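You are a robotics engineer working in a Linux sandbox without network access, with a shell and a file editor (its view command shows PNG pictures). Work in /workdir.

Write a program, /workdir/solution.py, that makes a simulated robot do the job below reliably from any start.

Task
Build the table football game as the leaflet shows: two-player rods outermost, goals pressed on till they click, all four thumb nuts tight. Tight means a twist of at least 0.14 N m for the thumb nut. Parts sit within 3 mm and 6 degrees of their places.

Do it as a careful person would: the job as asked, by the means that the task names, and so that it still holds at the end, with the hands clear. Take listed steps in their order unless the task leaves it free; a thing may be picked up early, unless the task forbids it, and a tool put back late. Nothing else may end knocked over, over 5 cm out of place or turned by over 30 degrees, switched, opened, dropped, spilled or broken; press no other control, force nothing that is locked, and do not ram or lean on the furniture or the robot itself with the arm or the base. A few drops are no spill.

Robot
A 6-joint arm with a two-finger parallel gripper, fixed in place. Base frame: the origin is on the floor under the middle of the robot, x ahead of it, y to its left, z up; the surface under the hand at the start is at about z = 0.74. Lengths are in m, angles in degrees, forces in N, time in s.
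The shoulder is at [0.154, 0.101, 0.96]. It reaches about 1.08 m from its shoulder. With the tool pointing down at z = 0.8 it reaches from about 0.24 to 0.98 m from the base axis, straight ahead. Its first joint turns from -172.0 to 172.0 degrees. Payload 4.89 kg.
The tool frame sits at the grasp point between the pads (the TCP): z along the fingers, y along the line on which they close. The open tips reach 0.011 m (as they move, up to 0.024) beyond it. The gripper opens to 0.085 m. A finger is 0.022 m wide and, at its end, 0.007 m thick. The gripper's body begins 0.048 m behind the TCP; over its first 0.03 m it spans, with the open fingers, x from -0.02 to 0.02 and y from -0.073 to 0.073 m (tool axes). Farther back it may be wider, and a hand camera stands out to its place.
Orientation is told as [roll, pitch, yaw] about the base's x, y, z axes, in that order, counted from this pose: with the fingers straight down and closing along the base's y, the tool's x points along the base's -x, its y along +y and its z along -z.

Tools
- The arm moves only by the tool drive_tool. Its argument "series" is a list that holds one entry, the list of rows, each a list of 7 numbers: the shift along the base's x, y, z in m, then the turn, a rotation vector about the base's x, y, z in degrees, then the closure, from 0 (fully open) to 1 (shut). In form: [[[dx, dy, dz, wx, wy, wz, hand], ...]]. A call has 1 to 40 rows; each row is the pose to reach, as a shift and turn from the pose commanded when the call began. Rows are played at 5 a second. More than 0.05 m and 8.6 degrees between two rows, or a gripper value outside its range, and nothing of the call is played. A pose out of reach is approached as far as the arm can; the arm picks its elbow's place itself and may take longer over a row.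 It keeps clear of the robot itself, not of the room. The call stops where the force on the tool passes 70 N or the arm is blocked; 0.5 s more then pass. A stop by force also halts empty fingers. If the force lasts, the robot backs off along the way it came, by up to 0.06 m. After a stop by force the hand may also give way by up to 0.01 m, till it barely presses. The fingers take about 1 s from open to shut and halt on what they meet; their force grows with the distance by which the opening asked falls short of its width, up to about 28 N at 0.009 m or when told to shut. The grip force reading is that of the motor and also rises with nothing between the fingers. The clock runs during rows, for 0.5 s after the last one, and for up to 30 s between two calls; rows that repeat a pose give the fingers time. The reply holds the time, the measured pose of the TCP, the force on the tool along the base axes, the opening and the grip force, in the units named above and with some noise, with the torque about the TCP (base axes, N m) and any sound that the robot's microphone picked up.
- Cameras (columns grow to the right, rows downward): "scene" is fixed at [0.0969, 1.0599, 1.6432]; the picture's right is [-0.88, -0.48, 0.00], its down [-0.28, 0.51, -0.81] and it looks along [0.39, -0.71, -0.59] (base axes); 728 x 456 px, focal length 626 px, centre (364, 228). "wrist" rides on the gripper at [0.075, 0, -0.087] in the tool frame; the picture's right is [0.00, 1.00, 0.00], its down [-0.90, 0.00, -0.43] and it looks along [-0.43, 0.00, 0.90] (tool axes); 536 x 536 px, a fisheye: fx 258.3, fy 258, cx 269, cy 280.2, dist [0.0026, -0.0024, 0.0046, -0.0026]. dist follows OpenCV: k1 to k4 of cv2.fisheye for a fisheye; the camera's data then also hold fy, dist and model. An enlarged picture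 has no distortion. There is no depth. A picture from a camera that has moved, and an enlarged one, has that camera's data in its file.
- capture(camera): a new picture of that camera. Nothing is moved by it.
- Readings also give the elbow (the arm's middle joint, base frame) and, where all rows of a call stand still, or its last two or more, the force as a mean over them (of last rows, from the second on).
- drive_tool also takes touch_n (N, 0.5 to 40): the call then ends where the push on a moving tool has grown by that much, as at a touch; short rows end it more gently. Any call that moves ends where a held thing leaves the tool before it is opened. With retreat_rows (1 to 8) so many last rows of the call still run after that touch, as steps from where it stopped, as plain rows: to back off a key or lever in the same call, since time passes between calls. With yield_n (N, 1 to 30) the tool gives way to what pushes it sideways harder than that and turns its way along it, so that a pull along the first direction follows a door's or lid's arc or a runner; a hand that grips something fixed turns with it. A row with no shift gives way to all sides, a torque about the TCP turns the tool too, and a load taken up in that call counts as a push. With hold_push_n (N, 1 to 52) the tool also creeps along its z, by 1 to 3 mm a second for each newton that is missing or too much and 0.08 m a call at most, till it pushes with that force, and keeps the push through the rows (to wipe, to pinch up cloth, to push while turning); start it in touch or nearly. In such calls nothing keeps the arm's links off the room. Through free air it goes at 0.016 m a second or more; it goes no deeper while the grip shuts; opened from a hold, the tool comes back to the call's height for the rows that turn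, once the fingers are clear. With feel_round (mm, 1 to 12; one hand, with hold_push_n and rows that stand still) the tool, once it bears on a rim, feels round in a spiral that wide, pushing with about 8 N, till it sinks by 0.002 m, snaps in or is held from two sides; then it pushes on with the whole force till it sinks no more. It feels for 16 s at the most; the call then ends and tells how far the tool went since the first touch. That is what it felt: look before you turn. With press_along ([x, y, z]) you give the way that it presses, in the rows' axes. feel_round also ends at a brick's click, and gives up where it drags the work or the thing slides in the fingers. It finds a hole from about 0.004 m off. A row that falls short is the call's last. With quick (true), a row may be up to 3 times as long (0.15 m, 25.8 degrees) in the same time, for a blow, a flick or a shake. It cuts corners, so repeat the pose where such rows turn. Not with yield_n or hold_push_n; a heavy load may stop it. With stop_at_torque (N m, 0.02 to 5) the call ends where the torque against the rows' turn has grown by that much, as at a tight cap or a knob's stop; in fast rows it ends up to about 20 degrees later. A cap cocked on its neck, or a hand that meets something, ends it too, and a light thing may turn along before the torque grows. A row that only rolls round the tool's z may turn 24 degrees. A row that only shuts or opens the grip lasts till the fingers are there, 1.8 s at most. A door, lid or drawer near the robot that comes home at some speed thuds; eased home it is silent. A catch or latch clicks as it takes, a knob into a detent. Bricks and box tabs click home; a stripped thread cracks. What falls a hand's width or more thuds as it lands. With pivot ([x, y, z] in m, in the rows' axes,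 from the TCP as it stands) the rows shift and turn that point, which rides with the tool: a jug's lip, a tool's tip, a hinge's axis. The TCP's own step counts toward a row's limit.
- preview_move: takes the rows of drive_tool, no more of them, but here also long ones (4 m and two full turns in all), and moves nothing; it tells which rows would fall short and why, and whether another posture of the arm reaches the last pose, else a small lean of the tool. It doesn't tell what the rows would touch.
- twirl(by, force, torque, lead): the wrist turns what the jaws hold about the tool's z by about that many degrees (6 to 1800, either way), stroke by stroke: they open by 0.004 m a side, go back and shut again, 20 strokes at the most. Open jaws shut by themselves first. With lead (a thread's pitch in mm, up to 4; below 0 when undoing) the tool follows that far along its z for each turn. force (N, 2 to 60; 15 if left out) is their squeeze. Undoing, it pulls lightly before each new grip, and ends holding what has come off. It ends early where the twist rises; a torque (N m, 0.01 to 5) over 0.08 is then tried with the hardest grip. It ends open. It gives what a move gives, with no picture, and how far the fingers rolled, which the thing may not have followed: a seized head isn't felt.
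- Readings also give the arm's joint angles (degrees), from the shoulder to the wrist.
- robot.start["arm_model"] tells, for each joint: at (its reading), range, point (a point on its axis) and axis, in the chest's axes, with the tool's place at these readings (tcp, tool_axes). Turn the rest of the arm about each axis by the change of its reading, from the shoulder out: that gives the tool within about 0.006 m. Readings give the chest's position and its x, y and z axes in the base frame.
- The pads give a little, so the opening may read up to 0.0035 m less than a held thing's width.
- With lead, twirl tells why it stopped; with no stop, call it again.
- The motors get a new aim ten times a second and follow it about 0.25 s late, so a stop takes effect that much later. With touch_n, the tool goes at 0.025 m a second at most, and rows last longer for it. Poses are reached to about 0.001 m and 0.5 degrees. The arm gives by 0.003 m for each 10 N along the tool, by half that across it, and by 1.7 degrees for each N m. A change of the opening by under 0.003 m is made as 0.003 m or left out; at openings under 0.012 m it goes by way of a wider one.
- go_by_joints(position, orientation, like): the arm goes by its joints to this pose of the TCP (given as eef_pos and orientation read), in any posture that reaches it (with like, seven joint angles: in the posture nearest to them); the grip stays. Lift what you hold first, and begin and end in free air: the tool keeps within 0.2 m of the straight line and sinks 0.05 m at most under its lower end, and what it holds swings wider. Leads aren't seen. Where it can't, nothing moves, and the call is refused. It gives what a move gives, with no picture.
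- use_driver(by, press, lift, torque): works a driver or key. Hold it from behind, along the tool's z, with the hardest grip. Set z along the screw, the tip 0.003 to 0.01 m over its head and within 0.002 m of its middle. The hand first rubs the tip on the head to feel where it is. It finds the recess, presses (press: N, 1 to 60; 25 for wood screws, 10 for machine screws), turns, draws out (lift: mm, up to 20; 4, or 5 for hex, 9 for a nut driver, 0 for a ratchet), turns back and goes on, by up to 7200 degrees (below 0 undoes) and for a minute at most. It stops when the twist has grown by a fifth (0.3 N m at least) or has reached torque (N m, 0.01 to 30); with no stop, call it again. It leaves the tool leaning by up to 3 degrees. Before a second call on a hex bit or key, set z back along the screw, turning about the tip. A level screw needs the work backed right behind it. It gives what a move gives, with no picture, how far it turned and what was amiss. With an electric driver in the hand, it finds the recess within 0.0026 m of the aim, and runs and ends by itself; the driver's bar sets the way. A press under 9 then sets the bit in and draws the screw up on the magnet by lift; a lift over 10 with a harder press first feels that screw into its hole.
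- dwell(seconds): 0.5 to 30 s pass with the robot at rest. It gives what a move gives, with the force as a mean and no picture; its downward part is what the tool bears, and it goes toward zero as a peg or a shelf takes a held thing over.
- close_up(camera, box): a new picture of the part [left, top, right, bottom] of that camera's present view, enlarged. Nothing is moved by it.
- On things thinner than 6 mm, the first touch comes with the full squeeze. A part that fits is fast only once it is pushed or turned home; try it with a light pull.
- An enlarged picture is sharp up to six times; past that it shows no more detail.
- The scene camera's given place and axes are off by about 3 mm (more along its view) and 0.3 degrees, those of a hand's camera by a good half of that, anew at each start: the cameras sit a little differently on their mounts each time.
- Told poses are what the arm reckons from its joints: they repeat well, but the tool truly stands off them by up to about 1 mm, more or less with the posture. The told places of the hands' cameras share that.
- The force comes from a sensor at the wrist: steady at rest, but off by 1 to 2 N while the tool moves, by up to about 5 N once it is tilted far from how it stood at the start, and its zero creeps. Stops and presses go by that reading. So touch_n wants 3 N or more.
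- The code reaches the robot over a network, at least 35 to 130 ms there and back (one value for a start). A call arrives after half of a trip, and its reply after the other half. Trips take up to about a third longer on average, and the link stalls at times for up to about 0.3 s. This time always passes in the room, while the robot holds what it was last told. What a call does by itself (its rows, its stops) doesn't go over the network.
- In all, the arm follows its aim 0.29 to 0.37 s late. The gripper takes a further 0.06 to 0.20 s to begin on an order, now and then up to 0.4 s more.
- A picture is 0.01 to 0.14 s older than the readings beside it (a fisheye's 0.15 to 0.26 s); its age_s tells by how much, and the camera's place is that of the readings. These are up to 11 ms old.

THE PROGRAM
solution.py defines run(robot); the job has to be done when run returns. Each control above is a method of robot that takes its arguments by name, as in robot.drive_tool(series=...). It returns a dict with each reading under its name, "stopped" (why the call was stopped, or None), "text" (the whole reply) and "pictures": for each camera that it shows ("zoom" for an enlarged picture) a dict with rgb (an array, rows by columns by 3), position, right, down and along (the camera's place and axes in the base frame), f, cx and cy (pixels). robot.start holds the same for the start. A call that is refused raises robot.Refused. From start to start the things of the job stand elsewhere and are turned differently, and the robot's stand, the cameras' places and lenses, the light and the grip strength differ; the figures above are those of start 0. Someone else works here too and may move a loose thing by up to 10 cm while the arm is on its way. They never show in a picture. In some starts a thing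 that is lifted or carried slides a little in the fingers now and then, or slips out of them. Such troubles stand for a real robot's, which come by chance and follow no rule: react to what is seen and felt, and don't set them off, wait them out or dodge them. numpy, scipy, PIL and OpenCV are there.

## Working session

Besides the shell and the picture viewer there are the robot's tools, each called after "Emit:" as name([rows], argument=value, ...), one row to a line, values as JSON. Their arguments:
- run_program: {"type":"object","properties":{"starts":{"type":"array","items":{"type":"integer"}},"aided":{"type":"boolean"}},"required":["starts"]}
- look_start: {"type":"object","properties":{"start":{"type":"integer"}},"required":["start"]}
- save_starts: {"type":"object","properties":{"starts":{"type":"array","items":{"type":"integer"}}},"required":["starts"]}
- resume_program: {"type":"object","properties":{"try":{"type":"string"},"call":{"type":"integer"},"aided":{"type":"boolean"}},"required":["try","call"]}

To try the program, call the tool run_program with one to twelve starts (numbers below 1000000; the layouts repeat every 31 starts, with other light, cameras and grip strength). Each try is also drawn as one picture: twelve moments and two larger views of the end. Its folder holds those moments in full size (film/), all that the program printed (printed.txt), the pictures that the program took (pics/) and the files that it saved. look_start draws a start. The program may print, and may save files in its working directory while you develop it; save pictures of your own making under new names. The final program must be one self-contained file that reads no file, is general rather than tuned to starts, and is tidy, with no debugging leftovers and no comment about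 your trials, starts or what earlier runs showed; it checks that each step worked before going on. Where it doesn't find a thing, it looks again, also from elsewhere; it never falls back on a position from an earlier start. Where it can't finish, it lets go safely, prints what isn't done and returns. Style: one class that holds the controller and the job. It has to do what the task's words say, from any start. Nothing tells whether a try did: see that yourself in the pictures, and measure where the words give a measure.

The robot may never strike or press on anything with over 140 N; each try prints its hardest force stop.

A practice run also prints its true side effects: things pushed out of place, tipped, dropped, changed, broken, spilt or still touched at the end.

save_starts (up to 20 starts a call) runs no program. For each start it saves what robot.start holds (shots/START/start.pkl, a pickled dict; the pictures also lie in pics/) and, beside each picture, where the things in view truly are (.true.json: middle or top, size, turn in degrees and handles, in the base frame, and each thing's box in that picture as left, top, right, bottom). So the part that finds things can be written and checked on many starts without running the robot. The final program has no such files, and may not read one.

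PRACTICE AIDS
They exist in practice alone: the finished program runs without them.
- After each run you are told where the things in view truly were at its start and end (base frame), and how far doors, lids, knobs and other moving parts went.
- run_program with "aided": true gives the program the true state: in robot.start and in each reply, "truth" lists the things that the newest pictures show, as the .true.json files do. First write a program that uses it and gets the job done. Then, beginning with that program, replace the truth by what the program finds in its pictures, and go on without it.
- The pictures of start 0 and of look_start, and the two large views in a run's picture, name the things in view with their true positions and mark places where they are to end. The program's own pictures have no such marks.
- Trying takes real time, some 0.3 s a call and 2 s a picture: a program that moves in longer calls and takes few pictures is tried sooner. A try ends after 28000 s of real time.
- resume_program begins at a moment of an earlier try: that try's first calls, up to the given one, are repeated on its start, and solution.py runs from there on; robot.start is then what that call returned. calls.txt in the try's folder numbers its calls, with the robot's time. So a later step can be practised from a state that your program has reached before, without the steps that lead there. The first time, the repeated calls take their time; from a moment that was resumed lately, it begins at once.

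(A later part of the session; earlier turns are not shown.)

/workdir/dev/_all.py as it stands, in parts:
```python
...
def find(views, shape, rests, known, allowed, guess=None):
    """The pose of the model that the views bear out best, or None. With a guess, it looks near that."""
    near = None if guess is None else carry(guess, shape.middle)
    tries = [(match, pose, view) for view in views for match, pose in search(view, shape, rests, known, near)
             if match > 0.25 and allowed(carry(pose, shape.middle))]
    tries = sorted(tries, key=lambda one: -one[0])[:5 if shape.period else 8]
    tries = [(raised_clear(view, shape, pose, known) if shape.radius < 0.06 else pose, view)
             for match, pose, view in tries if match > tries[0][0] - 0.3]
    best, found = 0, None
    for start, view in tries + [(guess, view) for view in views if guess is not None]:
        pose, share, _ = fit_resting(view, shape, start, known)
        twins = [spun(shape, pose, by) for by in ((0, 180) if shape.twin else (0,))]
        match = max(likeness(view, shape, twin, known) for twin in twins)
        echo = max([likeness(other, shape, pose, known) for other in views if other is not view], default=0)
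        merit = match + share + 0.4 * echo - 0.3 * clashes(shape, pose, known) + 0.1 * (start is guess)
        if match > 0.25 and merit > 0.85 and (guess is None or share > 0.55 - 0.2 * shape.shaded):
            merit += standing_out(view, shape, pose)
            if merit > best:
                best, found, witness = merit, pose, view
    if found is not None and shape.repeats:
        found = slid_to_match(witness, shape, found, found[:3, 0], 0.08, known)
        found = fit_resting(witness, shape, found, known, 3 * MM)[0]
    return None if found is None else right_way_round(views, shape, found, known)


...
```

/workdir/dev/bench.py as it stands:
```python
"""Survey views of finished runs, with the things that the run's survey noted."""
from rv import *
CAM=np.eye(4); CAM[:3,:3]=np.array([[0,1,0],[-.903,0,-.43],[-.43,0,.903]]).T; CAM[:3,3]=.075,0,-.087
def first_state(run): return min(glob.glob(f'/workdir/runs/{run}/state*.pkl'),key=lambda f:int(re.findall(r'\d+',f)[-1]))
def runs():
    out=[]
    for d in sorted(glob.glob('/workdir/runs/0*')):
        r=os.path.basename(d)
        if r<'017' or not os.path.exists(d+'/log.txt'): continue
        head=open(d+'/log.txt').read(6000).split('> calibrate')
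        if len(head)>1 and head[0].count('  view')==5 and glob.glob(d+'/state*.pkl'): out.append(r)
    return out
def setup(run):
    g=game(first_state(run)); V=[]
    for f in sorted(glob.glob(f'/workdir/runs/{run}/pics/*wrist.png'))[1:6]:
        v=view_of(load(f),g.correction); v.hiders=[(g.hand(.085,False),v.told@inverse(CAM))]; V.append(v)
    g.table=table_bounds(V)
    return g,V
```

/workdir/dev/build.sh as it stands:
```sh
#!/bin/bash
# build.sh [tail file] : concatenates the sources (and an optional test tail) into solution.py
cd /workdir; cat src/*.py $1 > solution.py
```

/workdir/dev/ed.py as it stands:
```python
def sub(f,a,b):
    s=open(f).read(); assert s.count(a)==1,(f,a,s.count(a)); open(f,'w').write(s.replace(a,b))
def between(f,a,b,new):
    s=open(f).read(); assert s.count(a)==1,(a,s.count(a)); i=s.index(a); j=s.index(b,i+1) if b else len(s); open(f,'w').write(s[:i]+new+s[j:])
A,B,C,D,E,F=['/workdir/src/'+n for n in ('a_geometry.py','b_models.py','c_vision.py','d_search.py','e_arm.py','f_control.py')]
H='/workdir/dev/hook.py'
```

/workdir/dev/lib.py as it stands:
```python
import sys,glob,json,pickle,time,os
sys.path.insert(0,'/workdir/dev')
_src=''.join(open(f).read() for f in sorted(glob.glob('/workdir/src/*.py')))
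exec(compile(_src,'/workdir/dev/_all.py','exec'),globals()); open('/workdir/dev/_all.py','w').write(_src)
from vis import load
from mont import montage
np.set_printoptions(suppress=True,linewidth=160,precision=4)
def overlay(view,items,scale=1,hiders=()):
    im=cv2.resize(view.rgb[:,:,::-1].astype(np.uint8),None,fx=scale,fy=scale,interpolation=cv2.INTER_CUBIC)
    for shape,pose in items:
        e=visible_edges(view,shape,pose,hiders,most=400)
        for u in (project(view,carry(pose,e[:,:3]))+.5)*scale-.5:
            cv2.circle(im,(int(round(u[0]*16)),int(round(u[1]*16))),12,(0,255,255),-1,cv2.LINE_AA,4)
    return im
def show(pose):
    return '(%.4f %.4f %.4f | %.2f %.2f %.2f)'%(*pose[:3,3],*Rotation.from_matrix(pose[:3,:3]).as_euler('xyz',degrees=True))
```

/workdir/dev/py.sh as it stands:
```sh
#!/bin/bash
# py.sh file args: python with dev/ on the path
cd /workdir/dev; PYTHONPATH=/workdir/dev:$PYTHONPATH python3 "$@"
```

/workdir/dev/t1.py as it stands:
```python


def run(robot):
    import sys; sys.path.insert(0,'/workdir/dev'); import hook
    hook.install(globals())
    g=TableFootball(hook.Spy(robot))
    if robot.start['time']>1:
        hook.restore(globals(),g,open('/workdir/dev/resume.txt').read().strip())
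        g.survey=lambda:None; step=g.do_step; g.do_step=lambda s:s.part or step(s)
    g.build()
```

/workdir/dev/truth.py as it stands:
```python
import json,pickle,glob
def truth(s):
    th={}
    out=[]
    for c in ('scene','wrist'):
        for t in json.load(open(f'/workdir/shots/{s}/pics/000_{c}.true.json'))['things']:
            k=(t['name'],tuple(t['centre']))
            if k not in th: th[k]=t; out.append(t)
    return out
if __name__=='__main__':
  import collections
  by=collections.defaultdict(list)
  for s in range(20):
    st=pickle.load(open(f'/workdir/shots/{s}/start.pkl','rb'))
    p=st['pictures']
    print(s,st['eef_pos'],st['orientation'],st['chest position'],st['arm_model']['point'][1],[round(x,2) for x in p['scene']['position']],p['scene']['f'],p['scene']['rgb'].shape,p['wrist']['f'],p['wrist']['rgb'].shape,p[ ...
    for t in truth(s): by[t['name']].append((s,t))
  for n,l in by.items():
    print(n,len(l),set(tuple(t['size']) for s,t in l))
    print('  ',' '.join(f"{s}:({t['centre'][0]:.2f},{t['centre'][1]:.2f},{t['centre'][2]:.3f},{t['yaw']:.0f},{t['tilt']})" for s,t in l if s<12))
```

View /workdir/dev/a.png

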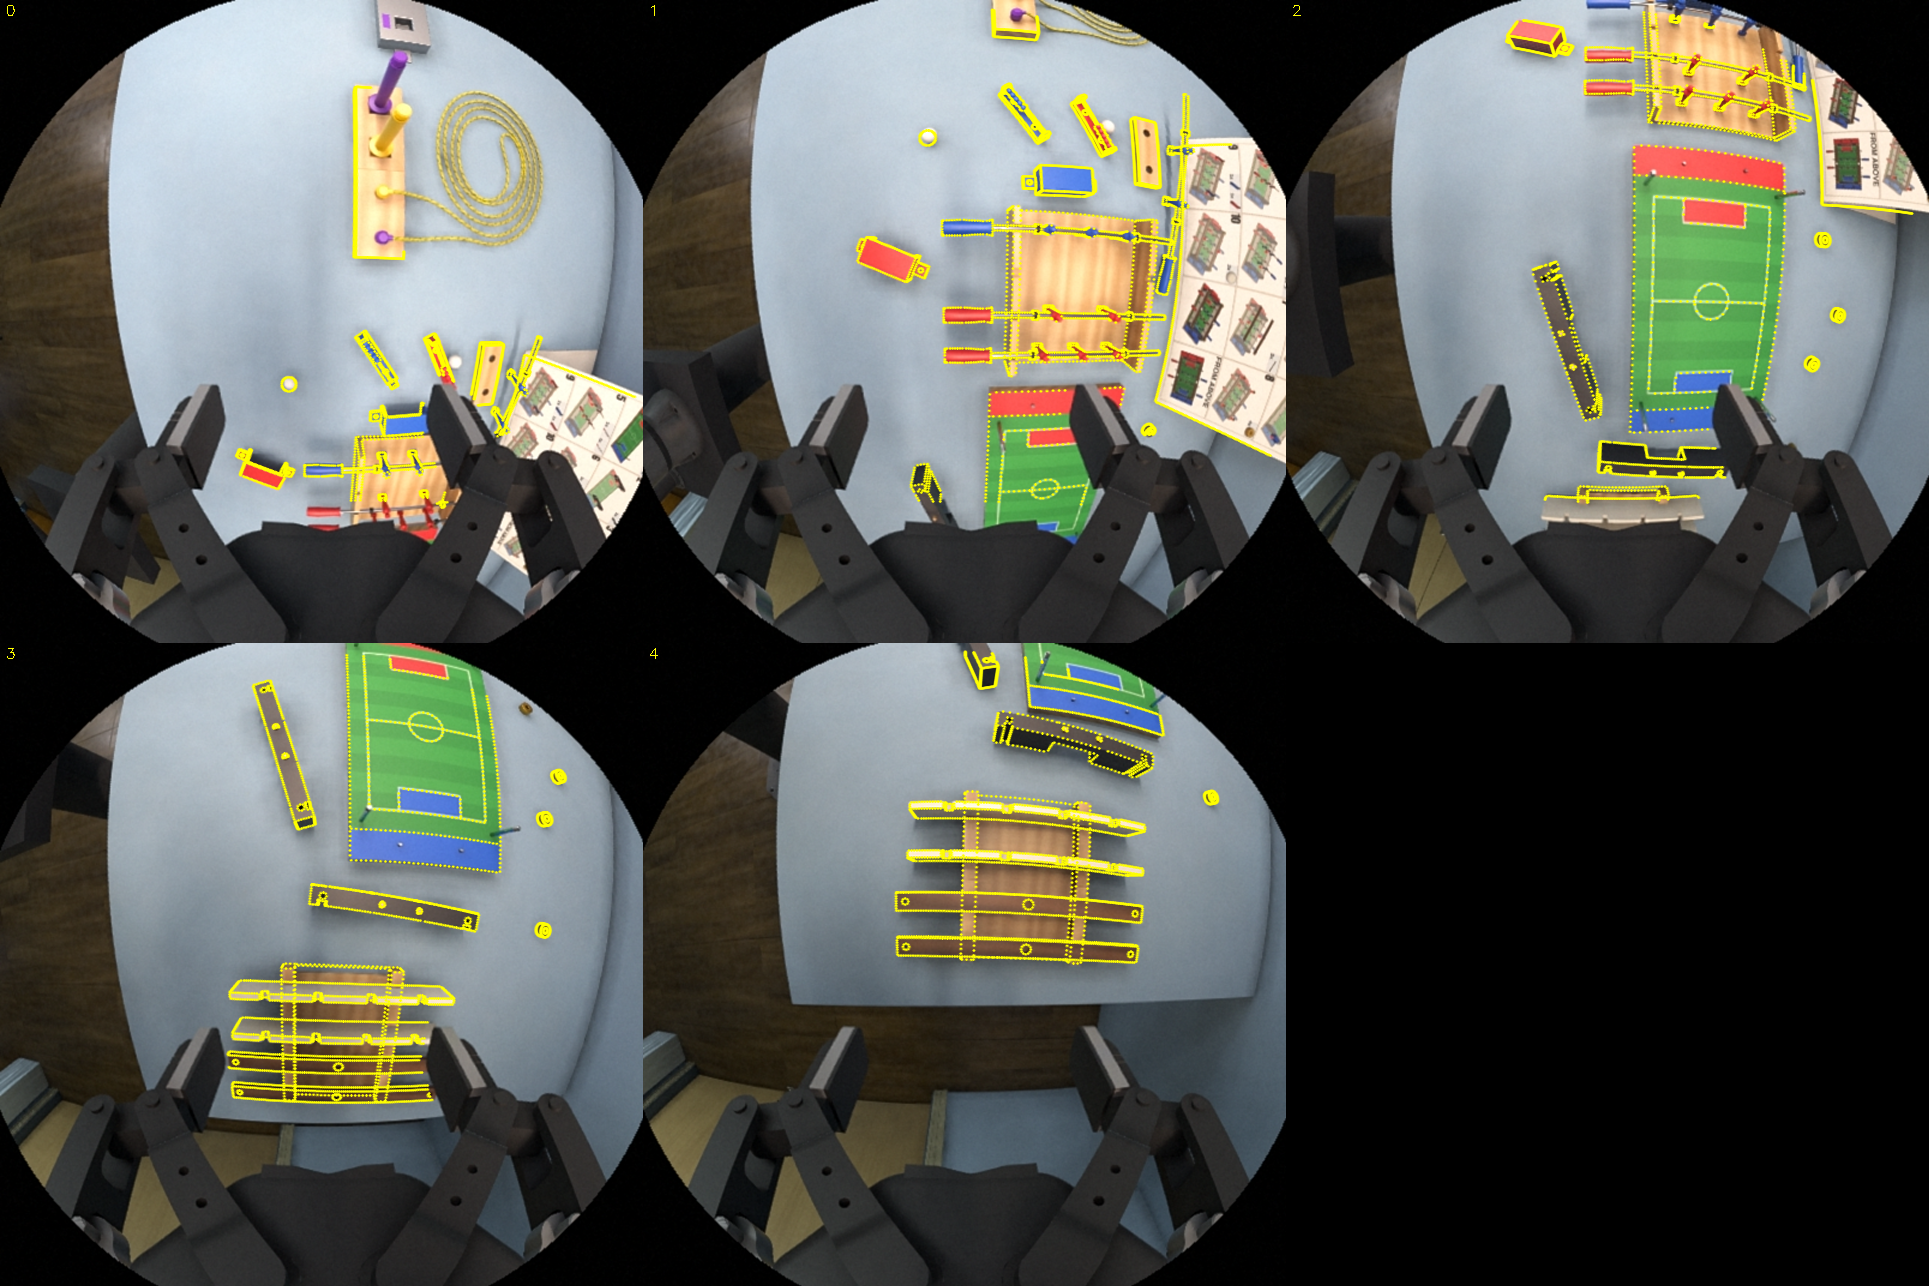

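```bash
cd /workdir; cat > /tmp/e.py <<'EOF'
from ed import *
sub(D,"for match, pose, view in tries if match > tries[0][0] - 0.3]","for match, pose, view in tries if match > tries[0][0] - 0.3 or not shape.period]")
sub(D,"[:5 if shape.period else 8]","[:5 if shape.period else 12]")
EOF
dev/py.sh /tmp/e.py; OMP_NUM_THREADS=1 timeout 575 dev/py.sh sv3.py 025 019 018_start1
```

```text
018_start10 back 1.072 cpu 29 [] lacking {}
018_start11 back 1.071 cpu 27 [] lacking {}
018_start12 back 1.012 cpu 30 [] lacking {}
018_start13 back 1.012 cpu 29 [] lacking {}
019_start10 back 1.073 cpu 32 [] lacking {}
019_start11 back 1.071 cpu 29 [] lacking {}
019_start14 back 1.012 cpu 29 [] lacking {}
019_start15 back 1.025 cpu 29 [] lacking {}
019_start16 back 1.013 cpu 29 [] lacking {}
019_start17 back 1.015 cpu 28 [] lacking {}
019_start18 back 1.120 cpu 30 [] lacking {}
019_start9 back 1.090 cpu 29 [] lacking {}
025_start45 back 1.012 cpu 29 [] lacking {}
025_start48 back 1.016 cpu 28 [] lacking {}
025_start49 back 1.121 cpu 30 [] lacking {}
025_start50 back 1.019 cpu 28 [] lacking {}
025_start62 back 1.022 cpu 29 [] lacking {}
025_start63 back 1.068 cpu 29 [] lacking {}
025_start64 back 1.118 cpu 30 [] lacking {}
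025_start65 back 1.014 cpu 29 [] lacking {}
025_start66 back 1.025 cpu 28 [] lacking {}
025_start67 back 1.019 cpu 28 [] lacking {}
025_start68 back 1.014 cpu 29 [] lacking {}
025_start69 back 1.012 cpu 30 [] lacking {}
```

```bash
cd /workdir; cat dev/mock.py | head -70; cat /tmp/first.txt | head -5; dev/build.sh dev/t1.py; python3 -m pyflakes solution.py 2>&1 | head
```

```text
"""Control flow and planning against a kinematic stand-in, from a saved survey."""
from lib import *
import hook
class Mock:
    class Refused(Exception): pass
    def __init__(s,aim):
        s.pose=aim; s.w=0.085; s.n=0; s.g=None; s.F=0; s.start=s.rep(); s.seat=None; s.rows=0; s.tw=0
    def rep(s,**k):
        o=Rotation.from_matrix((s.pose@inverse(DOWN))[:3,:3]).as_euler('xyz',degrees=True)
        return dict({'eef_pos':list(s.pose[:3,3]),'orientation':list(o),'force':[0,0,s.F],'ft_torque':[0,0,0],'width':s.w,'stopped':None,'text':'heard: snap','time':0},**k)
    def drive_tool(s,series,quick=False,**k):
        rows=np.array(series[0]); assert 1<=len(rows)<=40; s.rows+=len(rows); s.n+=1
        prev=s.pose; base=s.pose
        for r in rows:
            p=small_motion(np.r_[0,0,0,np.radians(r[3:6])])@base; p[:3,3]=base[:3,3]+r[:3]
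            d,a=apart(prev,p); assert d<=0.05*(3 if quick else 1) and a<=8.6*(3 if quick else 1),(d,a); prev=p
            if wrist_at(p).stretch>ARM_LENGTH+0.004 or abs(roll_of(p))>175: print('   unreachable row',show(p),roll_of(p))
            if quick and not s.g.has_room(p,max(s.w,0.085*(1-r[6])),s.g.known(s.g.load),-0.003,s.g.load): print('   collides',show(p))
        s.pose=p; w=0.085*(1-rows[-1,6])
        s.w=s.g.grasp.width if w==0 else w
        s.F=5 if s.seat is not None and s.g.load and (inverse(s.g.pitch.pose)@s.pose@s.g.held)[2,3]<s.seat[2,3]+0.0005 else 0
        if k.get('touch_n')==4: s.pose=shift(z=0.02)@p; return s.rep(stopped='touch')
        return s.rep()
    def twirl(s,by,**k): s.w=0.03; return s.rep(**{'fingers rolled':by,'stopped':'twist' if by>200 else None})
def go(f,verbose=False):
    st=pickle.load(open(f,'rb')); m=Mock(st['aim']); g=TableFootball(m); m.g=g
    hook.restore(globals(),g,f); g.survey=lambda:None
    g.look=lambda:None; g.measure_load=lambda v:None; g.measure_board=lambda v:None
    def loc(p,v): return True
    g.locate=loc; g.start_thread=lambda:None; g.is_tight=lambda:True; g.is_fast=lambda:True
    globals()['fit_resting']=None
    import lib; lib.fit_resting=lambda v,s,p,*a:(p,1,0); lib.right_way_round=lambda v,s,p,*a:p
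    def sits(p,seat,v): p.pose=g.pitch.pose@seat; return True
    g.sits=sits
    low=g.lower
    def lower(seat,*a): m.seat=seat; low(seat,*a); m.seat=None
    g.lower=lower
    notes=[]
    pick=g.pick
    def mypick(part,goal):
        pick(part,goal); t=np.degrees(np.arccos(-g.aim[2,2])); c=np.linalg.norm(carry(g.held,part.shape.heart)[:2])
        if t>3: notes.append('%s lean %.0f'%(part.name,t))
    g.pick=mypick
    sa=g.set_aside
    def mysa(*a): p=g.load; sa(*a); notes.append('aside %.2f,%.2f'%tuple(p.pose[:2,3]))
    g.set_aside=mysa
    step=g.do_step; g.do_step=lambda s:s.part or step(s)
    t0=time.time(); g.build(); print(f,'%.0fs'%(time.time()-t0),m.n,'calls',*notes,sep=' | ')
if __name__=='__main__':
    for f in sys.argv[1:]: go(f)
../runs/017_start11/state18.pkl
../runs/017_start3/state18.pkl
../runs/017_start4/state18.pkl
../runs/017_start5/state18.pkl
../runs/017_start6/state18.pkl
python3.13: No module named pyflakes
```

```bash
cd /workdir; OMP_NUM_THREADS=1 timeout 500 dev/py.sh mock.py $(head -3 /tmp/first.txt) 2>&1 | grep -v collides | cut -c1-260; dev/build.sh dev/t1.py; cp -r src dev/src_026
```

```text
Not done: []
../runs/017_start11/state18.pkl | 24s | 364 | calls | end wall lean 40 | aside 0.51,-0.45 | top rail lean 10 | thumb nut lean 10 | aside 0.51,-0.45 | thumb nut lean 20 | aside 0.51,-0.45 | thumb nut lean 30 | aside 0.51,-0.45 | ball lean 20
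Not done: []
../runs/017_start3/state18.pkl | 23s | 354 | calls | end wall lean 30 | aside 0.42,-0.18 | top rail lean 10 | thumb nut lean 10 | aside 0.51,-0.48 | thumb nut lean 10 | aside 0.51,-0.48
Not done: []
../runs/017_start4/state18.pkl | 13s | 336 | calls | thumb nut lean 10 | aside 0.78,-0.39
```

Emit:
run_program(starts=[64,68,70,71,72,73,74,75,76,77,78,80])

```text
start 64: the program ran to its end; ended at 1537 s after 500 calls; force stops 0; side effects: none; picture: runs/026_start64/film.png
truly, at the start (base frame, m): end wall middle [0.581, -0.163, 0.768], turned 16.0 degrees; side wall middle [0.655, -0.469, 0.773], turned -2.0 degrees; top rail middle [0.651, -0.578, 0.769], turned -2.0 degrees; red score bar middle [0.798, 0.452, 0.753], turned 28.0 degrees; small white ball middle [0.584, 0.424, 0.75], turned 115.0 degrees; end wall middle [0.717, -0.36, 0.768], turned -97.0 degrees; side wall middle [0.653, -0.524, 0.773], turned -2.0 degrees; top rail middle [0.65, -0.632, 0.769], turned -2.0 degrees; blue score bar middle [0.703, 0.457, 0.753], turned -145.0 degrees; small white ball middle [0.818, 0.454, 0.75], turned -37.0 degrees; red two-player rod middle [0.747, 0.2, 0.78], turned -90.0 degrees; blue three-player rod middle [0.747, 0.3, 0.78], turned -90.0 degrees; red three-player rod middle [0.747, 0.15, 0.78], turned -90.0 degrees; blue two-player rod middle [0.915, 0.369, 0.771], turned 0.0 degrees; red goal middle [0.534, 0.266, 0.757], turned 66.0 degrees; blue goal middle [0.75, 0.365, 0.757], turned -87.0 degrees
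truly, at the end (base frame, m): end wall middle [0.762, 0.034, 0.788], turned -90.0 degrees; side wall middle [0.851, -0.111, 0.785], turned -90.0 degrees; top rail middle [0.851, -0.111, 0.815], turned -90.0 degrees; red score bar middle [0.762, 0.034, 0.823], turned -90.0 degrees; small white ball middle [0.851, -0.111, 0.828], turned 20.0 degrees; end wall middle [0.763, -0.256, 0.788], turned 90.0 degrees; side wall middle [0.675, -0.11, 0.785], turned 90.0 degrees; top rail middle [0.675, -0.111, 0.815], turned 90.0 degrees; blue score bar middle [0.762, -0.255, 0.823], turned -90.0 degrees; small white ball middle [0.675, -0.111, 0.828], turned -82.0 degrees; red two-player rod middle [0.737, -0.015, 0.793], turned -90.0 degrees; blue three-player rod middle [0.788, -0.079, 0.793], turned 90.0 degrees; red three-player rod middle [0.737, -0.142, 0.793], turned -90.0 degrees; blue two-player rod middle [0.789, -0.206, 0.793], turned 90.0 degrees; red goal middle [0.763, 0.063, 0.777], turned -90.0 degrees; blue goal middle [0.762, -0.284, 0.777], turned -90.0 degrees
Not done: []

start 68: the program ran to its end; ended at 1596 s after 514 calls; force stops 0; side effects: none; picture: runs/026_start68/film.png
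truly, at the start (base frame, m): end wall middle [0.555, -0.294, 0.768], turned 89.0 degrees; side wall middle [0.595, -0.428, 0.773], turned 0.0 degrees; top rail middle [0.595, -0.538, 0.769], turned 0.0 degrees; red score bar middle [0.678, 0.522, 0.753], turned 176.0 degrees; small white ball middle [0.799, 0.435, 0.762], turned 17.0 degrees; end wall middle [0.733, -0.338, 0.768], turned -88.0 degrees; side wall middle [0.595, -0.484, 0.773], turned 0.0 degrees; top rail middle [0.595, -0.592, 0.769], turned 0.0 degrees; blue score bar middle [0.459, 0.517, 0.753], turned -86.0 degrees; small white ball middle [0.802, 0.124, 0.75], turned -126.0 degrees; red two-player rod middle [0.601, 0.446, 0.771], turned 93.0 degrees; blue three-player rod middle [0.669, 0.364, 0.78], turned -91.0 degrees; red three-player rod middle [0.489, 0.025, 0.768], turned 8.0 degrees; blue two-player rod middle [0.668, 0.314, 0.78], turned -91.0 degrees; red goal middle [0.473, 0.582, 0.757], turned -111.0 degrees; blue goal middle [0.831, 0.616, 0.757], turned 122.0 degrees
truly, at the end (base frame, m): end wall middle [0.663, -0.205, 0.788], turned 90.0 degrees; side wall middle [0.751, -0.06, 0.785], turned -90.0 degrees; top rail middle [0.751, -0.06, 0.815], turned 90.0 degrees; red score bar middle [0.662, 0.085, 0.823], turned -90.0 degrees; small white ball middle [0.574, -0.06, 0.828], turned -28.0 degrees; end wall middle [0.662, 0.085, 0.788], turned -90.0 degrees; side wall middle [0.575, -0.06, 0.785], turned 90.0 degrees; top rail middle [0.574, -0.06, 0.815], turned 90.0 degrees; blue score bar middle [0.662, -0.205, 0.823], turned -90.0 degrees; small white ball middle [0.751, -0.06, 0.828], turned -171.0 degrees; red two-player rod middle [0.637, 0.036, 0.793],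 turned -90.0 degrees; blue three-player rod middle [0.688, -0.027, 0.793], turned 90.0 degrees; red three-player rod middle [0.637, -0.092, 0.793], turned -90.0 degrees; blue two-player rod middle [0.687, -0.156, 0.793], turned 90.0 degrees; red goal middle [0.662, 0.114, 0.777], turned -90.0 degrees; blue goal middle [0.663, -0.233, 0.777], turned -90.0 degrees
blue goal: it is the other way round
thumb nut: it has left the fingers
Not done: []

start 70: the program ran to its end; ended at 1583 s after 514 calls; force stops 0; side effects: none; picture: runs/026_start70/film.png
truly, at the start (base frame, m): end wall middle [0.627, -0.351, 0.768], turned 100.0 degrees; side wall middle [0.656, -0.43, 0.773], turned 3.0 degrees; top rail middle [0.662, -0.54, 0.769], turned 3.0 degrees; red score bar middle [0.781, 0.573, 0.753], turned -170.0 degrees; small white ball middle [0.61, 0.504, 0.75], turned 53.0 degrees; end wall middle [0.798, -0.162, 0.768], turned 177.0 degrees; side wall middle [0.659, -0.486, 0.773], turned 3.0 degrees; top rail middle [0.665, -0.594, 0.769], turned 3.0 degrees; blue score bar middle [0.508, 0.57, 0.753], turned 85.0 degrees; small white ball middle [0.704, 0.486, 0.75], turned -146.0 degrees; red two-player rod middle [0.66, 0.231, 0.78], turned -89.0 degrees; blue three-player rod middle [0.658, 0.331, 0.78], turned -89.0 degrees; red three-player rod middle [0.482, 0.042, 0.768], turned 8.0 degrees; blue two-player rod middle [0.659, 0.281, 0.78], turned -89.0 degrees; red goal middle [0.431, 0.451, 0.757], turned 159.0 degrees; blue goal middle [0.663, 0.413, 0.757], turned -84.0 degrees
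truly, at the end (base frame, m): end wall middle [0.664, -0.205, 0.788], turned 90.0 degrees; side wall middle [0.751, -0.06, 0.785], turned -90.0 degrees; top rail middle [0.751, -0.06, 0.815], turned 90.0 degrees; red score bar middle [0.663, 0.084, 0.823], turned -90.0 degrees; small white ball middle [0.576, -0.06, 0.828], turned 3.0 degrees; end wall middle [0.662, 0.085, 0.788], turned -90.0 degrees; side wall middle [0.575, -0.061, 0.785], turned 90.0 degrees; top rail middle [0.576, -0.06, 0.815], turned 90.0 degrees; blue score bar middle [0.664, -0.205, 0.823], turned -90.0 degrees; small white ball middle [0.751, -0.06, 0.828], turned -51.0 degrees; red two-player rod middle [0.638, 0.036, 0.793], turned -90.0 degrees; blue three-player rod middle [0.689, -0.028, 0.793], turned 90.0 degrees; red three-player rod middle [0.638, -0.092, 0.793], turned -90.0 degrees; blue two-player rod middle [0.689, -0.156, 0.793], turned 90.0 degrees; red goal middle [0.663, 0.113, 0.777], turned -90.0 degrees; blue goal middle [0.663, -0.234, 0.777], turned -90.0 degrees
end wall: it has left the fingers
thumb nut: it has left the fingers
Not done: []

start 71: the program ran to its end; ended at 1596 s after 503 calls; force stops 0; side effects: none; picture: runs/026_start71/film.png
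truly, at the start (base frame, m): end wall middle [0.516, -0.103, 0.768], turned 28.0 degrees; side wall middle [0.606, -0.43, 0.773], turned -3.0 degrees; top rail middle [0.599, -0.54, 0.769], turned -3.0 degrees; red score bar middle [0.475, 0.151, 0.753], turned -140.0 degrees; small white ball middle [0.756, 0.387, 0.75], turned 105.0 degrees; end wall middle [0.979, -0.425, 0.768], turned -67.0 degrees; side wall middle [0.603, -0.486, 0.773], turned -3.0 degrees; top rail middle [0.596, -0.594, 0.769], turned -3.0 degrees; blue score bar middle [0.592, 0.45, 0.753], turned 174.0 degrees; small white ball middle [0.771, 0.346, 0.75], turned 158.0 degrees; red two-player rod middle [0.697, 0.15, 0.78], turned -90.0 degrees; blue three-player rod middle [0.697, 0.25, 0.78], turned -90.0 degrees; red three-player rod middle [0.697, 0.1, 0.78], turned -90.0 degrees; blue two-player rod middle [0.697, 0.2, 0.78], turned -90.0 degrees; red goal middle [0.67, 0.332, 0.757], turned -106.0 degrees; blue goal middle [0.744, 0.501, 0.757], turned 131.0 degrees
truly, at the end (base frame, m): end wall middle [0.713, -0.016, 0.788], turned -90.0 degrees; side wall middle [0.801, -0.161, 0.785], turned 90.0 degrees; top rail middle [0.801, -0.16, 0.815], turned 90.0 degrees; red score bar middle [0.713, -0.015, 0.823], turned -90.0 degrees; small white ball middle [0.801, -0.16, 0.828], turned -165.0 degrees; end wall middle [0.713, -0.305, 0.788], turned 90.0 degrees; side wall middle [0.626, -0.161, 0.785], turned 90.0 degrees; top rail middle [0.625, -0.161, 0.815], turned 90.0 degrees; blue score bar middle [0.714, -0.305, 0.823], turned -90.0 degrees; small white ball middle [0.625, -0.161, 0.828], turned 111.0 degrees; red two-player rod middle [0.689, -0.064, 0.793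], turned -90.0 degrees; blue three-player rod middle [0.739, -0.128, 0.793], turned 90.0 degrees; red three-player rod middle [0.688, -0.192, 0.793], turned -90.0 degrees; blue two-player rod middle [0.739, -0.256, 0.793], turned 90.0 degrees; red goal middle [0.713, 0.013, 0.777], turned -90.0 degrees; blue goal middle [0.713, -0.334, 0.777], turned -90.0 degrees
Not done: []

start 72: the program ran to its end; ended at 1644 s after 542 calls; force stops 0; side effects: none; picture: runs/026_start72/film.png
truly, at the start (base frame, m): end wall middle [0.565, -0.191, 0.768], turned 5.0 degrees; side wall middle [0.724, -0.449, 0.773], turned -18.0 degrees; top rail middle [0.689, -0.554, 0.769], turned -18.0 degrees; red score bar middle [0.708, 0.527, 0.753], turned -53.0 degrees; small white ball middle [0.633, 0.602, 0.75], turned -61.0 degrees; end wall middle [0.767, -0.333, 0.768], turned -88.0 degrees; side wall middle [0.706, -0.502, 0.773], turned -18.0 degrees; top rail middle [0.672, -0.605, 0.769], turned -18.0 degrees; blue score bar middle [0.552, 0.103, 0.753], turned -146.0 degrees; small white ball middle [0.774, 0.594, 0.75], turned -125.0 degrees; red two-player rod middle [0.708, 0.259, 0.78], turned -87.0 degrees; blue three-player rod middle [0.703, 0.359, 0.78], turned -87.0 degrees; red three-player rod middle [0.726, 0.196, 0.778], turned -97.0 degrees; blue two-player rod middle [0.705, 0.309, 0.78], turned -87.0 degrees; red goal middle [0.491, 0.348, 0.757], turned -87.0 degrees; blue goal middle [0.888, 0.582, 0.757], turned 135.0 degrees
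truly, at the end (base frame, m): end wall middle [0.714, 0.085, 0.788], turned -90.0 degrees; side wall middle [0.626, -0.06, 0.785], turned 90.0 degrees; top rail middle [0.802, -0.06, 0.815], turned 90.0 degrees; red score bar middle [0.713, 0.085, 0.823], turned -90.0 degrees; small white ball middle [0.802, -0.06, 0.828], turned -106.0 degrees; end wall middle [0.713, -0.205, 0.788], turned 90.0 degrees; side wall middle [0.802, -0.06, 0.785], turned 90.0 degrees; top rail middle [0.626, -0.06, 0.815], turned 90.0 degrees; blue score bar middle [0.713, -0.205, 0.823], turned -90.0 degrees; small white ball middle [0.626, -0.06, 0.828], turned -172.0 degrees; red two-player rod middle [0.688, 0.036, 0.793], turned -90.0 degrees; blue three-player rod middle [0.739, -0.028, 0.793], turned 90.0 degrees; red three-player rod middle [0.688, -0.092, 0.793], turned -90.0 degrees; blue two-player rod middle [0.739, -0.156, 0.793], turned 90.0 degrees; red goal middle [0.713, 0.113, 0.777], turned -90.0 degrees; blue goal middle [0.713, -0.234, 0.777], turned -90.0 degrees
end wall: it has left the fingers
blue goal: it has slid in the fingers
red score bar: it has left the fingers
Not done: []

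start 73: the program ran to its end; ended at 1524 s after 589 calls; force stops 0; side effects: none; picture: runs/026_start73/film.png
truly, at the start (base frame, m): end wall middle [0.637, -0.488, 0.768], turned 91.0 degrees; side wall middle [0.639, -0.576, 0.773], turned -11.0 degrees; top rail middle [0.617, -0.684, 0.769], turned -11.0 degrees; red score bar middle [0.649, 0.445, 0.753], turned 93.0 degrees; end wall middle [0.937, -0.514, 0.768], turned 110.0 degrees; side wall middle [0.628, -0.631, 0.773], turned -11.0 degrees; top rail middle [0.607, -0.737, 0.769], turned -11.0 degrees; blue score bar middle [0.554, 0.368, 0.753], turned -68.0 degrees; red two-player rod middle [0.716, 0.094, 0.78], turned -80.0 degrees; blue three-player rod middle [0.7, 0.193, 0.78], turned -80.0 degrees; red three-player rod middle [0.519, 0.138, 0.768], turned -3.0 degrees; blue two-player rod middle [0.708, 0.144, 0.78], turned -80.0 degrees; red goal middle [0.608, 0.307, 0.757], turned -88.0 degrees; blue goal middle [0.726, 0.306, 0.757], turned -24.0 degrees; thumb nut middle [0.902, -0.306, 0.746], turned 25.0 degrees; thumb nut middle [1.024, -0.33, 0.746], turned -155.0 degrees
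truly, at the end (base frame, m): end wall middle [0.714, -0.065, 0.788], turned -90.0 degrees; side wall middle [0.802, -0.21, 0.785], turned -90.0 degrees; top rail middle [0.802, -0.211, 0.815], turned 90.0 degrees; red score bar middle [0.649, 0.445, 0.753], turned 93.0 degrees; end wall middle [0.714, -0.355, 0.788], turned 90.0 degrees; side wall middle [0.626, -0.21, 0.785], turned 90.0 degrees; top rail middle [0.626, -0.211, 0.815], turned 90.0 degrees; blue score bar middle [0.554, 0.368, 0.753], turned -68.0 degrees; red two-player rod middle [0.688, -0.114, 0.793], turned -90.0 degrees; blue three-player rod middle [0.739, -0.178, 0.793], turned 90.0 degrees; red three-player rod middle [0.688, -0.242, 0.793], turned -90.0 degrees; blue two-player rod middle [0.739, -0.306, 0.793], turned 90.0 degrees; red goal middle [0.713, -0.037, 0.777], turned -90.0 degrees; blue goal middle [0.714, -0.384, 0.777], turned -90.0 degrees; thumb nut middle [0.802, -0.355, 0.826], turned -53.0 degrees; thumb nut middle [1.075, -0.321, 0.746], turned -163.0 degrees
thumb nut: it is no longer between the fingers
thumb nut: there is no way to hold it
thumb nut: there is no way to hold it
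thumb nut: there is no way to hold it
thumb nut: there is no way to hold it
thumb nut: there is no way to hold it
thumb nut: there is no way to hold it
thumb nut: there is no way to hold it
thumb nut: there is no way to hold it
thumb nut: there is no way to hold it
thumb nut: there is no way to hold it
thumb nut: there is no way to hold it
thumb nut: there is no way to hold it
thumb nut: there is no way to hold it
thumb nut: there is no way to hold it
thumb nut: there is no way to hold it
thumb nut: giving up
Not done: ['thumb nut', 'red score bar', 'blue score bar', 'ball', 'ball']

start 74: the program ran to its end; ended at 1556 s after 493 calls; force stops 0; side effects: none; picture: runs/026_start74/film.png
truly, at the start (base frame, m): end wall middle [0.653, -0.309, 0.768], turned 91.0 degrees; side wall middle [0.576, -0.432, 0.773], turned 10.0 degrees; top rail middle [0.596, -0.54, 0.769], turned 10.0 degrees; red score bar middle [0.518, 0.577, 0.753], turned 6.0 degrees; small white ball middle [0.507, 0.448, 0.75], turned 84.0 degrees; end wall middle [0.568, -0.349, 0.768], turned -90.0 degrees; side wall middle [0.586, -0.487, 0.773], turned 10.0 degrees; top rail middle [0.605, -0.593, 0.769], turned 10.0 degrees; blue score bar middle [0.412, 0.49, 0.753], turned -87.0 degrees; small white ball middle [0.537, 0.389, 0.75], turned -139.0 degrees; red two-player rod middle [0.647, 0.25, 0.78], turned -90.0 degrees; blue three-player rod middle [0.647, 0.35, 0.78], turned -90.0 degrees; red three-player rod middle [0.647, 0.2, 0.78], turned -90.0 degrees; blue two-player rod middle [0.647, 0.3, 0.78], turned -90.0 degrees; red goal middle [0.412, 0.381, 0.757], turned 168.0 degrees; blue goal middle [0.743, 0.604, 0.757], turned 107.0 degrees
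truly, at the end (base frame, m): end wall middle [0.662, -0.205, 0.788], turned 90.0 degrees; side wall middle [0.75, -0.06, 0.785], turned -90.0 degrees; top rail middle [0.751, -0.06, 0.815], turned 90.0 degrees; red score bar middle [0.662, 0.085, 0.823], turned -90.0 degrees; small white ball middle [0.751, -0.06, 0.828], turned -5.0 degrees; end wall middle [0.661, 0.085, 0.788], turned -90.0 degrees; side wall middle [0.574, -0.06, 0.785], turned 90.0 degrees; top rail middle [0.574, -0.06, 0.815], turned 90.0 degrees; blue score bar middle [0.662, -0.205, 0.823], turned -90.0 degrees; small white ball middle [0.574, -0.06, 0.828], turned 176.0 degrees; red two-player rod middle [0.637, 0.035, 0.793], turned -90.0 degrees; blue three-player rod middle [0.687, -0.028, 0.793], turned 90.0 degrees; red three-player rod middle [0.637, -0.092, 0.793], turned -90.0 degrees; blue two-player rod middle [0.688, -0.156, 0.793], turned 90.0 degrees; red goal middle [0.662, 0.114, 0.777], turned -90.0 degrees; blue goal middle [0.663, -0.233, 0.777], turned -90.0 degrees
blue goal: it is the other way round
Not done: []

start 75: the program ran to its end; ended at 1498 s after 486 calls; force stops 0; side effects: none; picture: runs/026_start75/film.png
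truly, at the start (base frame, m): end wall middle [0.649, -0.304, 0.768], turned 88.0 degrees; side wall middle [0.605, -0.455, 0.773], turned -13.0 degrees; top rail middle [0.581, -0.562, 0.769], turned -13.0 degrees; red score bar middle [0.784, 0.622, 0.753], turned -76.0 degrees; small white ball middle [0.668, 0.566, 0.75], turned 121.0 degrees; end wall middle [0.651, -0.362, 0.768], turned -91.0 degrees; side wall middle [0.593, -0.509, 0.773], turned -13.0 degrees; top rail middle [0.57, -0.615, 0.769], turned -13.0 degrees; blue score bar middle [0.803, 0.547, 0.753], turned 80.0 degrees; small white ball middle [0.605, 0.57, 0.75], turned -143.0 degrees; red two-player rod middle [0.606, 0.229, 0.78], turned -89.0 degrees; blue three-player rod middle [0.605, 0.329, 0.78], turned -89.0 degrees; red three-player rod middle [0.607, 0.179, 0.78], turned -89.0 degrees; blue two-player rod middle [0.605, 0.279, 0.78], turned -89.0 degrees; red goal middle [0.445, 0.43, 0.757], turned -82.0 degrees; blue goal middle [0.601, 0.479, 0.757], turned -96.0 degrees
truly, at the end (base frame, m): end wall middle [0.663, -0.205, 0.788], turned 90.0 degrees; side wall middle [0.751, -0.06, 0.785], turned -90.0 degrees; top rail middle [0.751, -0.06, 0.815], turned 90.0 degrees; red score bar middle [0.663, 0.085, 0.823], turned -90.0 degrees; small white ball middle [0.751, -0.06, 0.828], turned -149.0 degrees; end wall middle [0.663, 0.085, 0.788], turned -90.0 degrees; side wall middle [0.575, -0.06, 0.785], turned 90.0 degrees; top rail middle [0.575, -0.06, 0.815], turned 90.0 degrees; blue score bar middle [0.662, -0.205, 0.823], turned -90.0 degrees; small white ball middle [0.575, -0.06, 0.828], turned 173.0 degrees; red two-player rod middle [0.637, 0.035, 0.793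], turned -90.0 degrees; blue three-player rod middle [0.687, -0.028, 0.793], turned 90.0 degrees; red three-player rod middle [0.637, -0.092, 0.793], turned -90.0 degrees; blue two-player rod middle [0.688, -0.156, 0.793], turned 90.0 degrees; red goal middle [0.662, 0.114, 0.777], turned -90.0 degrees; blue goal middle [0.662, -0.233, 0.777], turned -90.0 degrees
Not done: []

start 76: the program ran to its end; ended at 1629 s after 492 calls; force stops 0; side effects: none; picture: runs/026_start76/film.png
truly, at the start (base frame, m): end wall middle [0.687, -0.358, 0.768], turned 90.0 degrees; side wall middle [0.729, -0.492, 0.773], turned 15.0 degrees; top rail middle [0.757, -0.598, 0.769], turned 15.0 degrees; red score bar middle [0.435, 0.272, 0.753], turned 74.0 degrees; small white ball middle [0.418, 0.325, 0.75], turned -138.0 degrees; end wall middle [0.663, -0.407, 0.768], turned -92.0 degrees; side wall middle [0.744, -0.546, 0.773], turned 15.0 degrees; top rail middle [0.771, -0.65, 0.769], turned 15.0 degrees; blue score bar middle [0.58, 0.397, 0.753], turned 106.0 degrees; small white ball middle [0.803, 0.315, 0.75], turned 59.0 degrees; red two-player rod middle [0.65, 0.197, 0.78], turned -86.0 degrees; blue three-player rod middle [0.556, 0.5, 0.768], turned 92.0 degrees; red three-player rod middle [0.468, -0.108, 0.768], turned 19.0 degrees; blue two-player rod middle [0.647, 0.247, 0.78], turned -86.0 degrees; red goal middle [0.82, 0.548, 0.757], turned 121.0 degrees; blue goal middle [0.697, 0.417, 0.757], turned -145.0 degrees
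truly, at the end (base frame, m): end wall middle [0.663, -0.256, 0.788], turned 90.0 degrees; side wall middle [0.575, -0.111, 0.785], turned 90.0 degrees; top rail middle [0.751, -0.11, 0.815], turned 90.0 degrees; red score bar middle [0.661, 0.034, 0.823], turned -90.0 degrees; small white ball middle [0.751, -0.11, 0.828], turned -47.0 degrees; end wall middle [0.661, 0.034, 0.788], turned -90.0 degrees; side wall middle [0.75, -0.111, 0.785], turned -90.0 degrees; top rail middle [0.574, -0.112, 0.815], turned 90.0 degrees; blue score bar middle [0.663, -0.256, 0.823], turned -90.0 degrees; small white ball middle [0.574, -0.112, 0.828], turned 13.0 degrees; red two-player rod middle [0.637, -0.015, 0.793], turned -90.0 degrees; blue three-player rod middle [0.688, -0.079, 0.793], turned 90.0 degrees; red three-player rod middle [0.637, -0.143, 0.793], turned -90.0 degrees; blue two-player rod middle [0.689, -0.206, 0.793], turned 90.0 degrees; red goal middle [0.662, 0.063, 0.777], turned -90.0 degrees; blue goal middle [0.663, -0.284, 0.777], turned -90.0 degrees
Not done: []

start 77: the program ran to its end; ended at 1756 s after 548 calls; force stops 0; side effects: none; picture: runs/026_start77/film.png
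truly, at the start (base frame, m): end wall middle [0.666, -0.483, 0.768], turned 91.0 degrees; side wall middle [0.619, -0.569, 0.773], turned -20.0 degrees; top rail middle [0.581, -0.673, 0.769], turned -20.0 degrees; red score bar middle [0.681, 0.344, 0.753], turned 22.0 degrees; small white ball middle [0.501, 0.41, 0.75], turned -6.0 degrees; end wall middle [0.414, -0.265, 0.768], turned 2.0 degrees; side wall middle [0.6, -0.622, 0.773], turned -20.0 degrees; top rail middle [0.563, -0.724, 0.769], turned -20.0 degrees; blue score bar middle [0.429, 0.274, 0.753], turned -173.0 degrees; small white ball middle [0.799, -0.024, 0.75], turned 1.0 degrees; red two-player rod middle [0.648, 0.116, 0.78], turned -92.0 degrees; blue three-player rod middle [0.651, 0.216, 0.78], turned -92.0 degrees; red three-player rod middle [0.647, 0.066, 0.78], turned -92.0 degrees; blue two-player rod middle [0.649, 0.166, 0.78], turned -92.0 degrees; red goal middle [0.589, 0.317, 0.757], turned 75.0 degrees; blue goal middle [0.412, 0.426, 0.757], turned -112.0 degrees
truly, at the end (base frame, m): end wall middle [0.663, -0.356, 0.788], turned 90.0 degrees; side wall middle [0.575, -0.211, 0.785], turned 90.0 degrees; top rail middle [0.751, -0.21, 0.815], turned 90.0 degrees; red score bar middle [0.663, -0.065, 0.823], turned -90.0 degrees; small white ball middle [0.575, -0.211, 0.828], turned -99.0 degrees; end wall middle [0.662, -0.065, 0.788], turned -90.0 degrees; side wall middle [0.751, -0.211, 0.785], turned -90.0 degrees; top rail middle [0.575, -0.211, 0.815], turned 90.0 degrees; blue score bar middle [0.663, -0.355, 0.823], turned -90.0 degrees; small white ball middle [0.751, -0.21, 0.828], turned -44.0 degrees; red two-player rod middle [0.637, -0.114, 0.793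], turned -90.0 degrees; blue three-player rod middle [0.688, -0.178, 0.793], turned 90.0 degrees; red three-player rod middle [0.638, -0.242, 0.793], turned -90.0 degrees; blue two-player rod middle [0.689, -0.306, 0.793], turned 90.0 degrees; red goal middle [0.663, -0.037, 0.777], turned -90.0 degrees; blue goal middle [0.663, -0.384, 0.777], turned -90.0 degrees
red three-player rod: it has left the fingers
thumb nut: it has left the fingers
Not done: []

start 78: the program ran to its end; ended at 1540 s after 505 calls; force stops 0; side effects: none; picture: runs/026_start78/film.png
truly, at the start (base frame, m): end wall middle [0.677, -0.344, 0.768], turned 92.0 degrees; side wall middle [0.712, -0.442, 0.773], turned 1.0 degrees; top rail middle [0.714, -0.552, 0.769], turned 1.0 degrees; red score bar middle [0.578, 0.472, 0.753], turned -145.0 degrees; small white ball middle [0.557, 0.341, 0.75], turned -132.0 degrees; end wall middle [0.936, -0.249, 0.768], turned 169.0 degrees; side wall middle [0.713, -0.498, 0.773], turned 1.0 degrees; top rail middle [0.716, -0.606, 0.769], turned 1.0 degrees; blue score bar middle [0.475, 0.342, 0.753], turned 3.0 degrees; small white ball middle [0.646, 0.406, 0.75], turned -124.0 degrees; red two-player rod middle [0.663, 0.184, 0.78], turned -90.0 degrees; blue three-player rod middle [0.663, 0.284, 0.78], turned -90.0 degrees; red three-player rod middle [0.663, 0.134, 0.78], turned -90.0 degrees; blue two-player rod middle [0.663, 0.234, 0.78], turned -90.0 degrees; red goal middle [0.733, 0.509, 0.757], turned 95.0 degrees; blue goal middle [0.396, 0.512, 0.757], turned -109.0 degrees
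truly, at the end (base frame, m): end wall middle [0.663, 0.035, 0.788], turned -90.0 degrees; side wall middle [0.75, -0.11, 0.785], turned 90.0 degrees; top rail middle [0.751, -0.11, 0.815], turned 90.0 degrees; red score bar middle [0.663, 0.035, 0.823], turned -90.0 degrees; small white ball middle [0.575, -0.11, 0.828], turned -179.0 degrees; end wall middle [0.662, -0.255, 0.788], turned 90.0 degrees; side wall middle [0.575, -0.11, 0.785], turned 90.0 degrees; top rail middle [0.575, -0.11, 0.815], turned 90.0 degrees; blue score bar middle [0.662, -0.255, 0.823], turned -90.0 degrees; small white ball middle [0.751, -0.11, 0.828], turned 144.0 degrees; red two-player rod middle [0.638, -0.014, 0.793], turned -90.0 degrees; blue three-player rod middle [0.688, -0.078, 0.793], turned 90.0 degrees; red three-player rod middle [0.637, -0.142, 0.793], turned -90.0 degrees; blue two-player rod middle [0.688, -0.206, 0.793], turned 90.0 degrees; red goal middle [0.663, 0.064, 0.777], turned -90.0 degrees; blue goal middle [0.662, -0.283, 0.777], turned -90.0 degrees
thumb nut: it has left the fingers
Not done: []

start 80: the program ran to its end; ended at 4841 s after 1591 calls; force stops 0; side effects: none; picture: runs/026_start80/film.png
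truly, at the start (base frame, m): end wall middle [1.043, -0.272, 0.768], turned -9.0 degrees; side wall middle [0.667, -0.499, 0.773], turned -1.0 degrees; top rail middle [0.666, -0.609, 0.769], turned -1.0 degrees; red score bar middle [0.541, 0.528, 0.753], turned -77.0 degrees; small white ball middle [0.686, 0.479, 0.75], turned 59.0 degrees; end wall middle [0.727, -0.398, 0.768], turned 91.0 degrees; side wall middle [0.667, -0.555, 0.773], turned -1.0 degrees; top rail middle [0.666, -0.663, 0.769], turned -1.0 degrees; blue score bar middle [0.684, 0.395, 0.753], turned -136.0 degrees; small white ball middle [0.797, 0.556, 0.75], turned 158.0 degrees; red two-player rod middle [0.783, 0.213, 0.78], turned -90.0 degrees; blue three-player rod middle [0.784, 0.313, 0.78], turned -90.0 degrees; red three-player rod middle [0.783, 0.163, 0.78], turned -90.0 degrees; blue two-player rod middle [0.784, 0.263, 0.78], turned -90.0 degrees; red goal middle [0.597, 0.326, 0.757], turned 179.0 degrees; blue goal middle [0.792, 0.425, 0.757], turned -104.0 degrees
truly, at the end (base frame, m): end wall middle [0.762, -0.255, 0.788], turned 90.0 degrees; side wall middle [0.675, -0.11, 0.785], turned -90.0 degrees; top rail middle [0.851, -0.11, 0.815], turned 90.0 degrees; red score bar middle [0.695, 0.16, 0.782], turned -111.0 degrees; small white ball middle [0.686, 0.479, 0.75], turned 59.0 degrees; end wall middle [0.763, 0.035, 0.788], turned -90.0 degrees; side wall middle [0.851, -0.11, 0.785], turned -90.0 degrees; top rail middle [0.675, -0.111, 0.815], turned 90.0 degrees; blue score bar middle [0.684, 0.395, 0.753], turned -136.0 degrees; small white ball middle [0.797, 0.556, 0.75], turned 158.0 degrees; red two-player rod middle [0.738, -0.015, 0.793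], turned -90.0 degrees; blue three-player rod middle [0.788, -0.078, 0.793], turned 90.0 degrees; red three-player rod middle [0.737, -0.142, 0.793], turned -90.0 degrees; blue two-player rod middle [0.788, -0.206, 0.793], turned 90.0 degrees; red goal middle [0.763, 0.063, 0.777], turned -90.0 degrees; blue goal middle [0.763, -0.284, 0.777], turned -90.0 degrees
side wall: it has left the fingers
side wall: it has slid in the fingers
thumb nut: it is no longer between the fingers
thumb nut: it had to be dragged clear
red score bar: it has left the fingers
red score bar: it is not seen clearly
red score bar: it is not seen clearly
red score bar: it is not seen clearly
red score bar: it is not seen clearly
red score bar: it is not seen clearly
red score bar: it is not seen clearly
red score bar: it is not seen clearly
red score bar: it is not seen clearly
red score bar: it is not seen clearly
red score bar: it is not seen clearly
red score bar: it is not seen clearly
red score bar: it is not seen clearly
red score bar: it is not seen clearly
red score bar: it is not seen clearly
red score bar: it is not seen clearly
red score bar: giving up
Not done: ['red score bar', 'blue score bar', 'ball', 'ball']
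```

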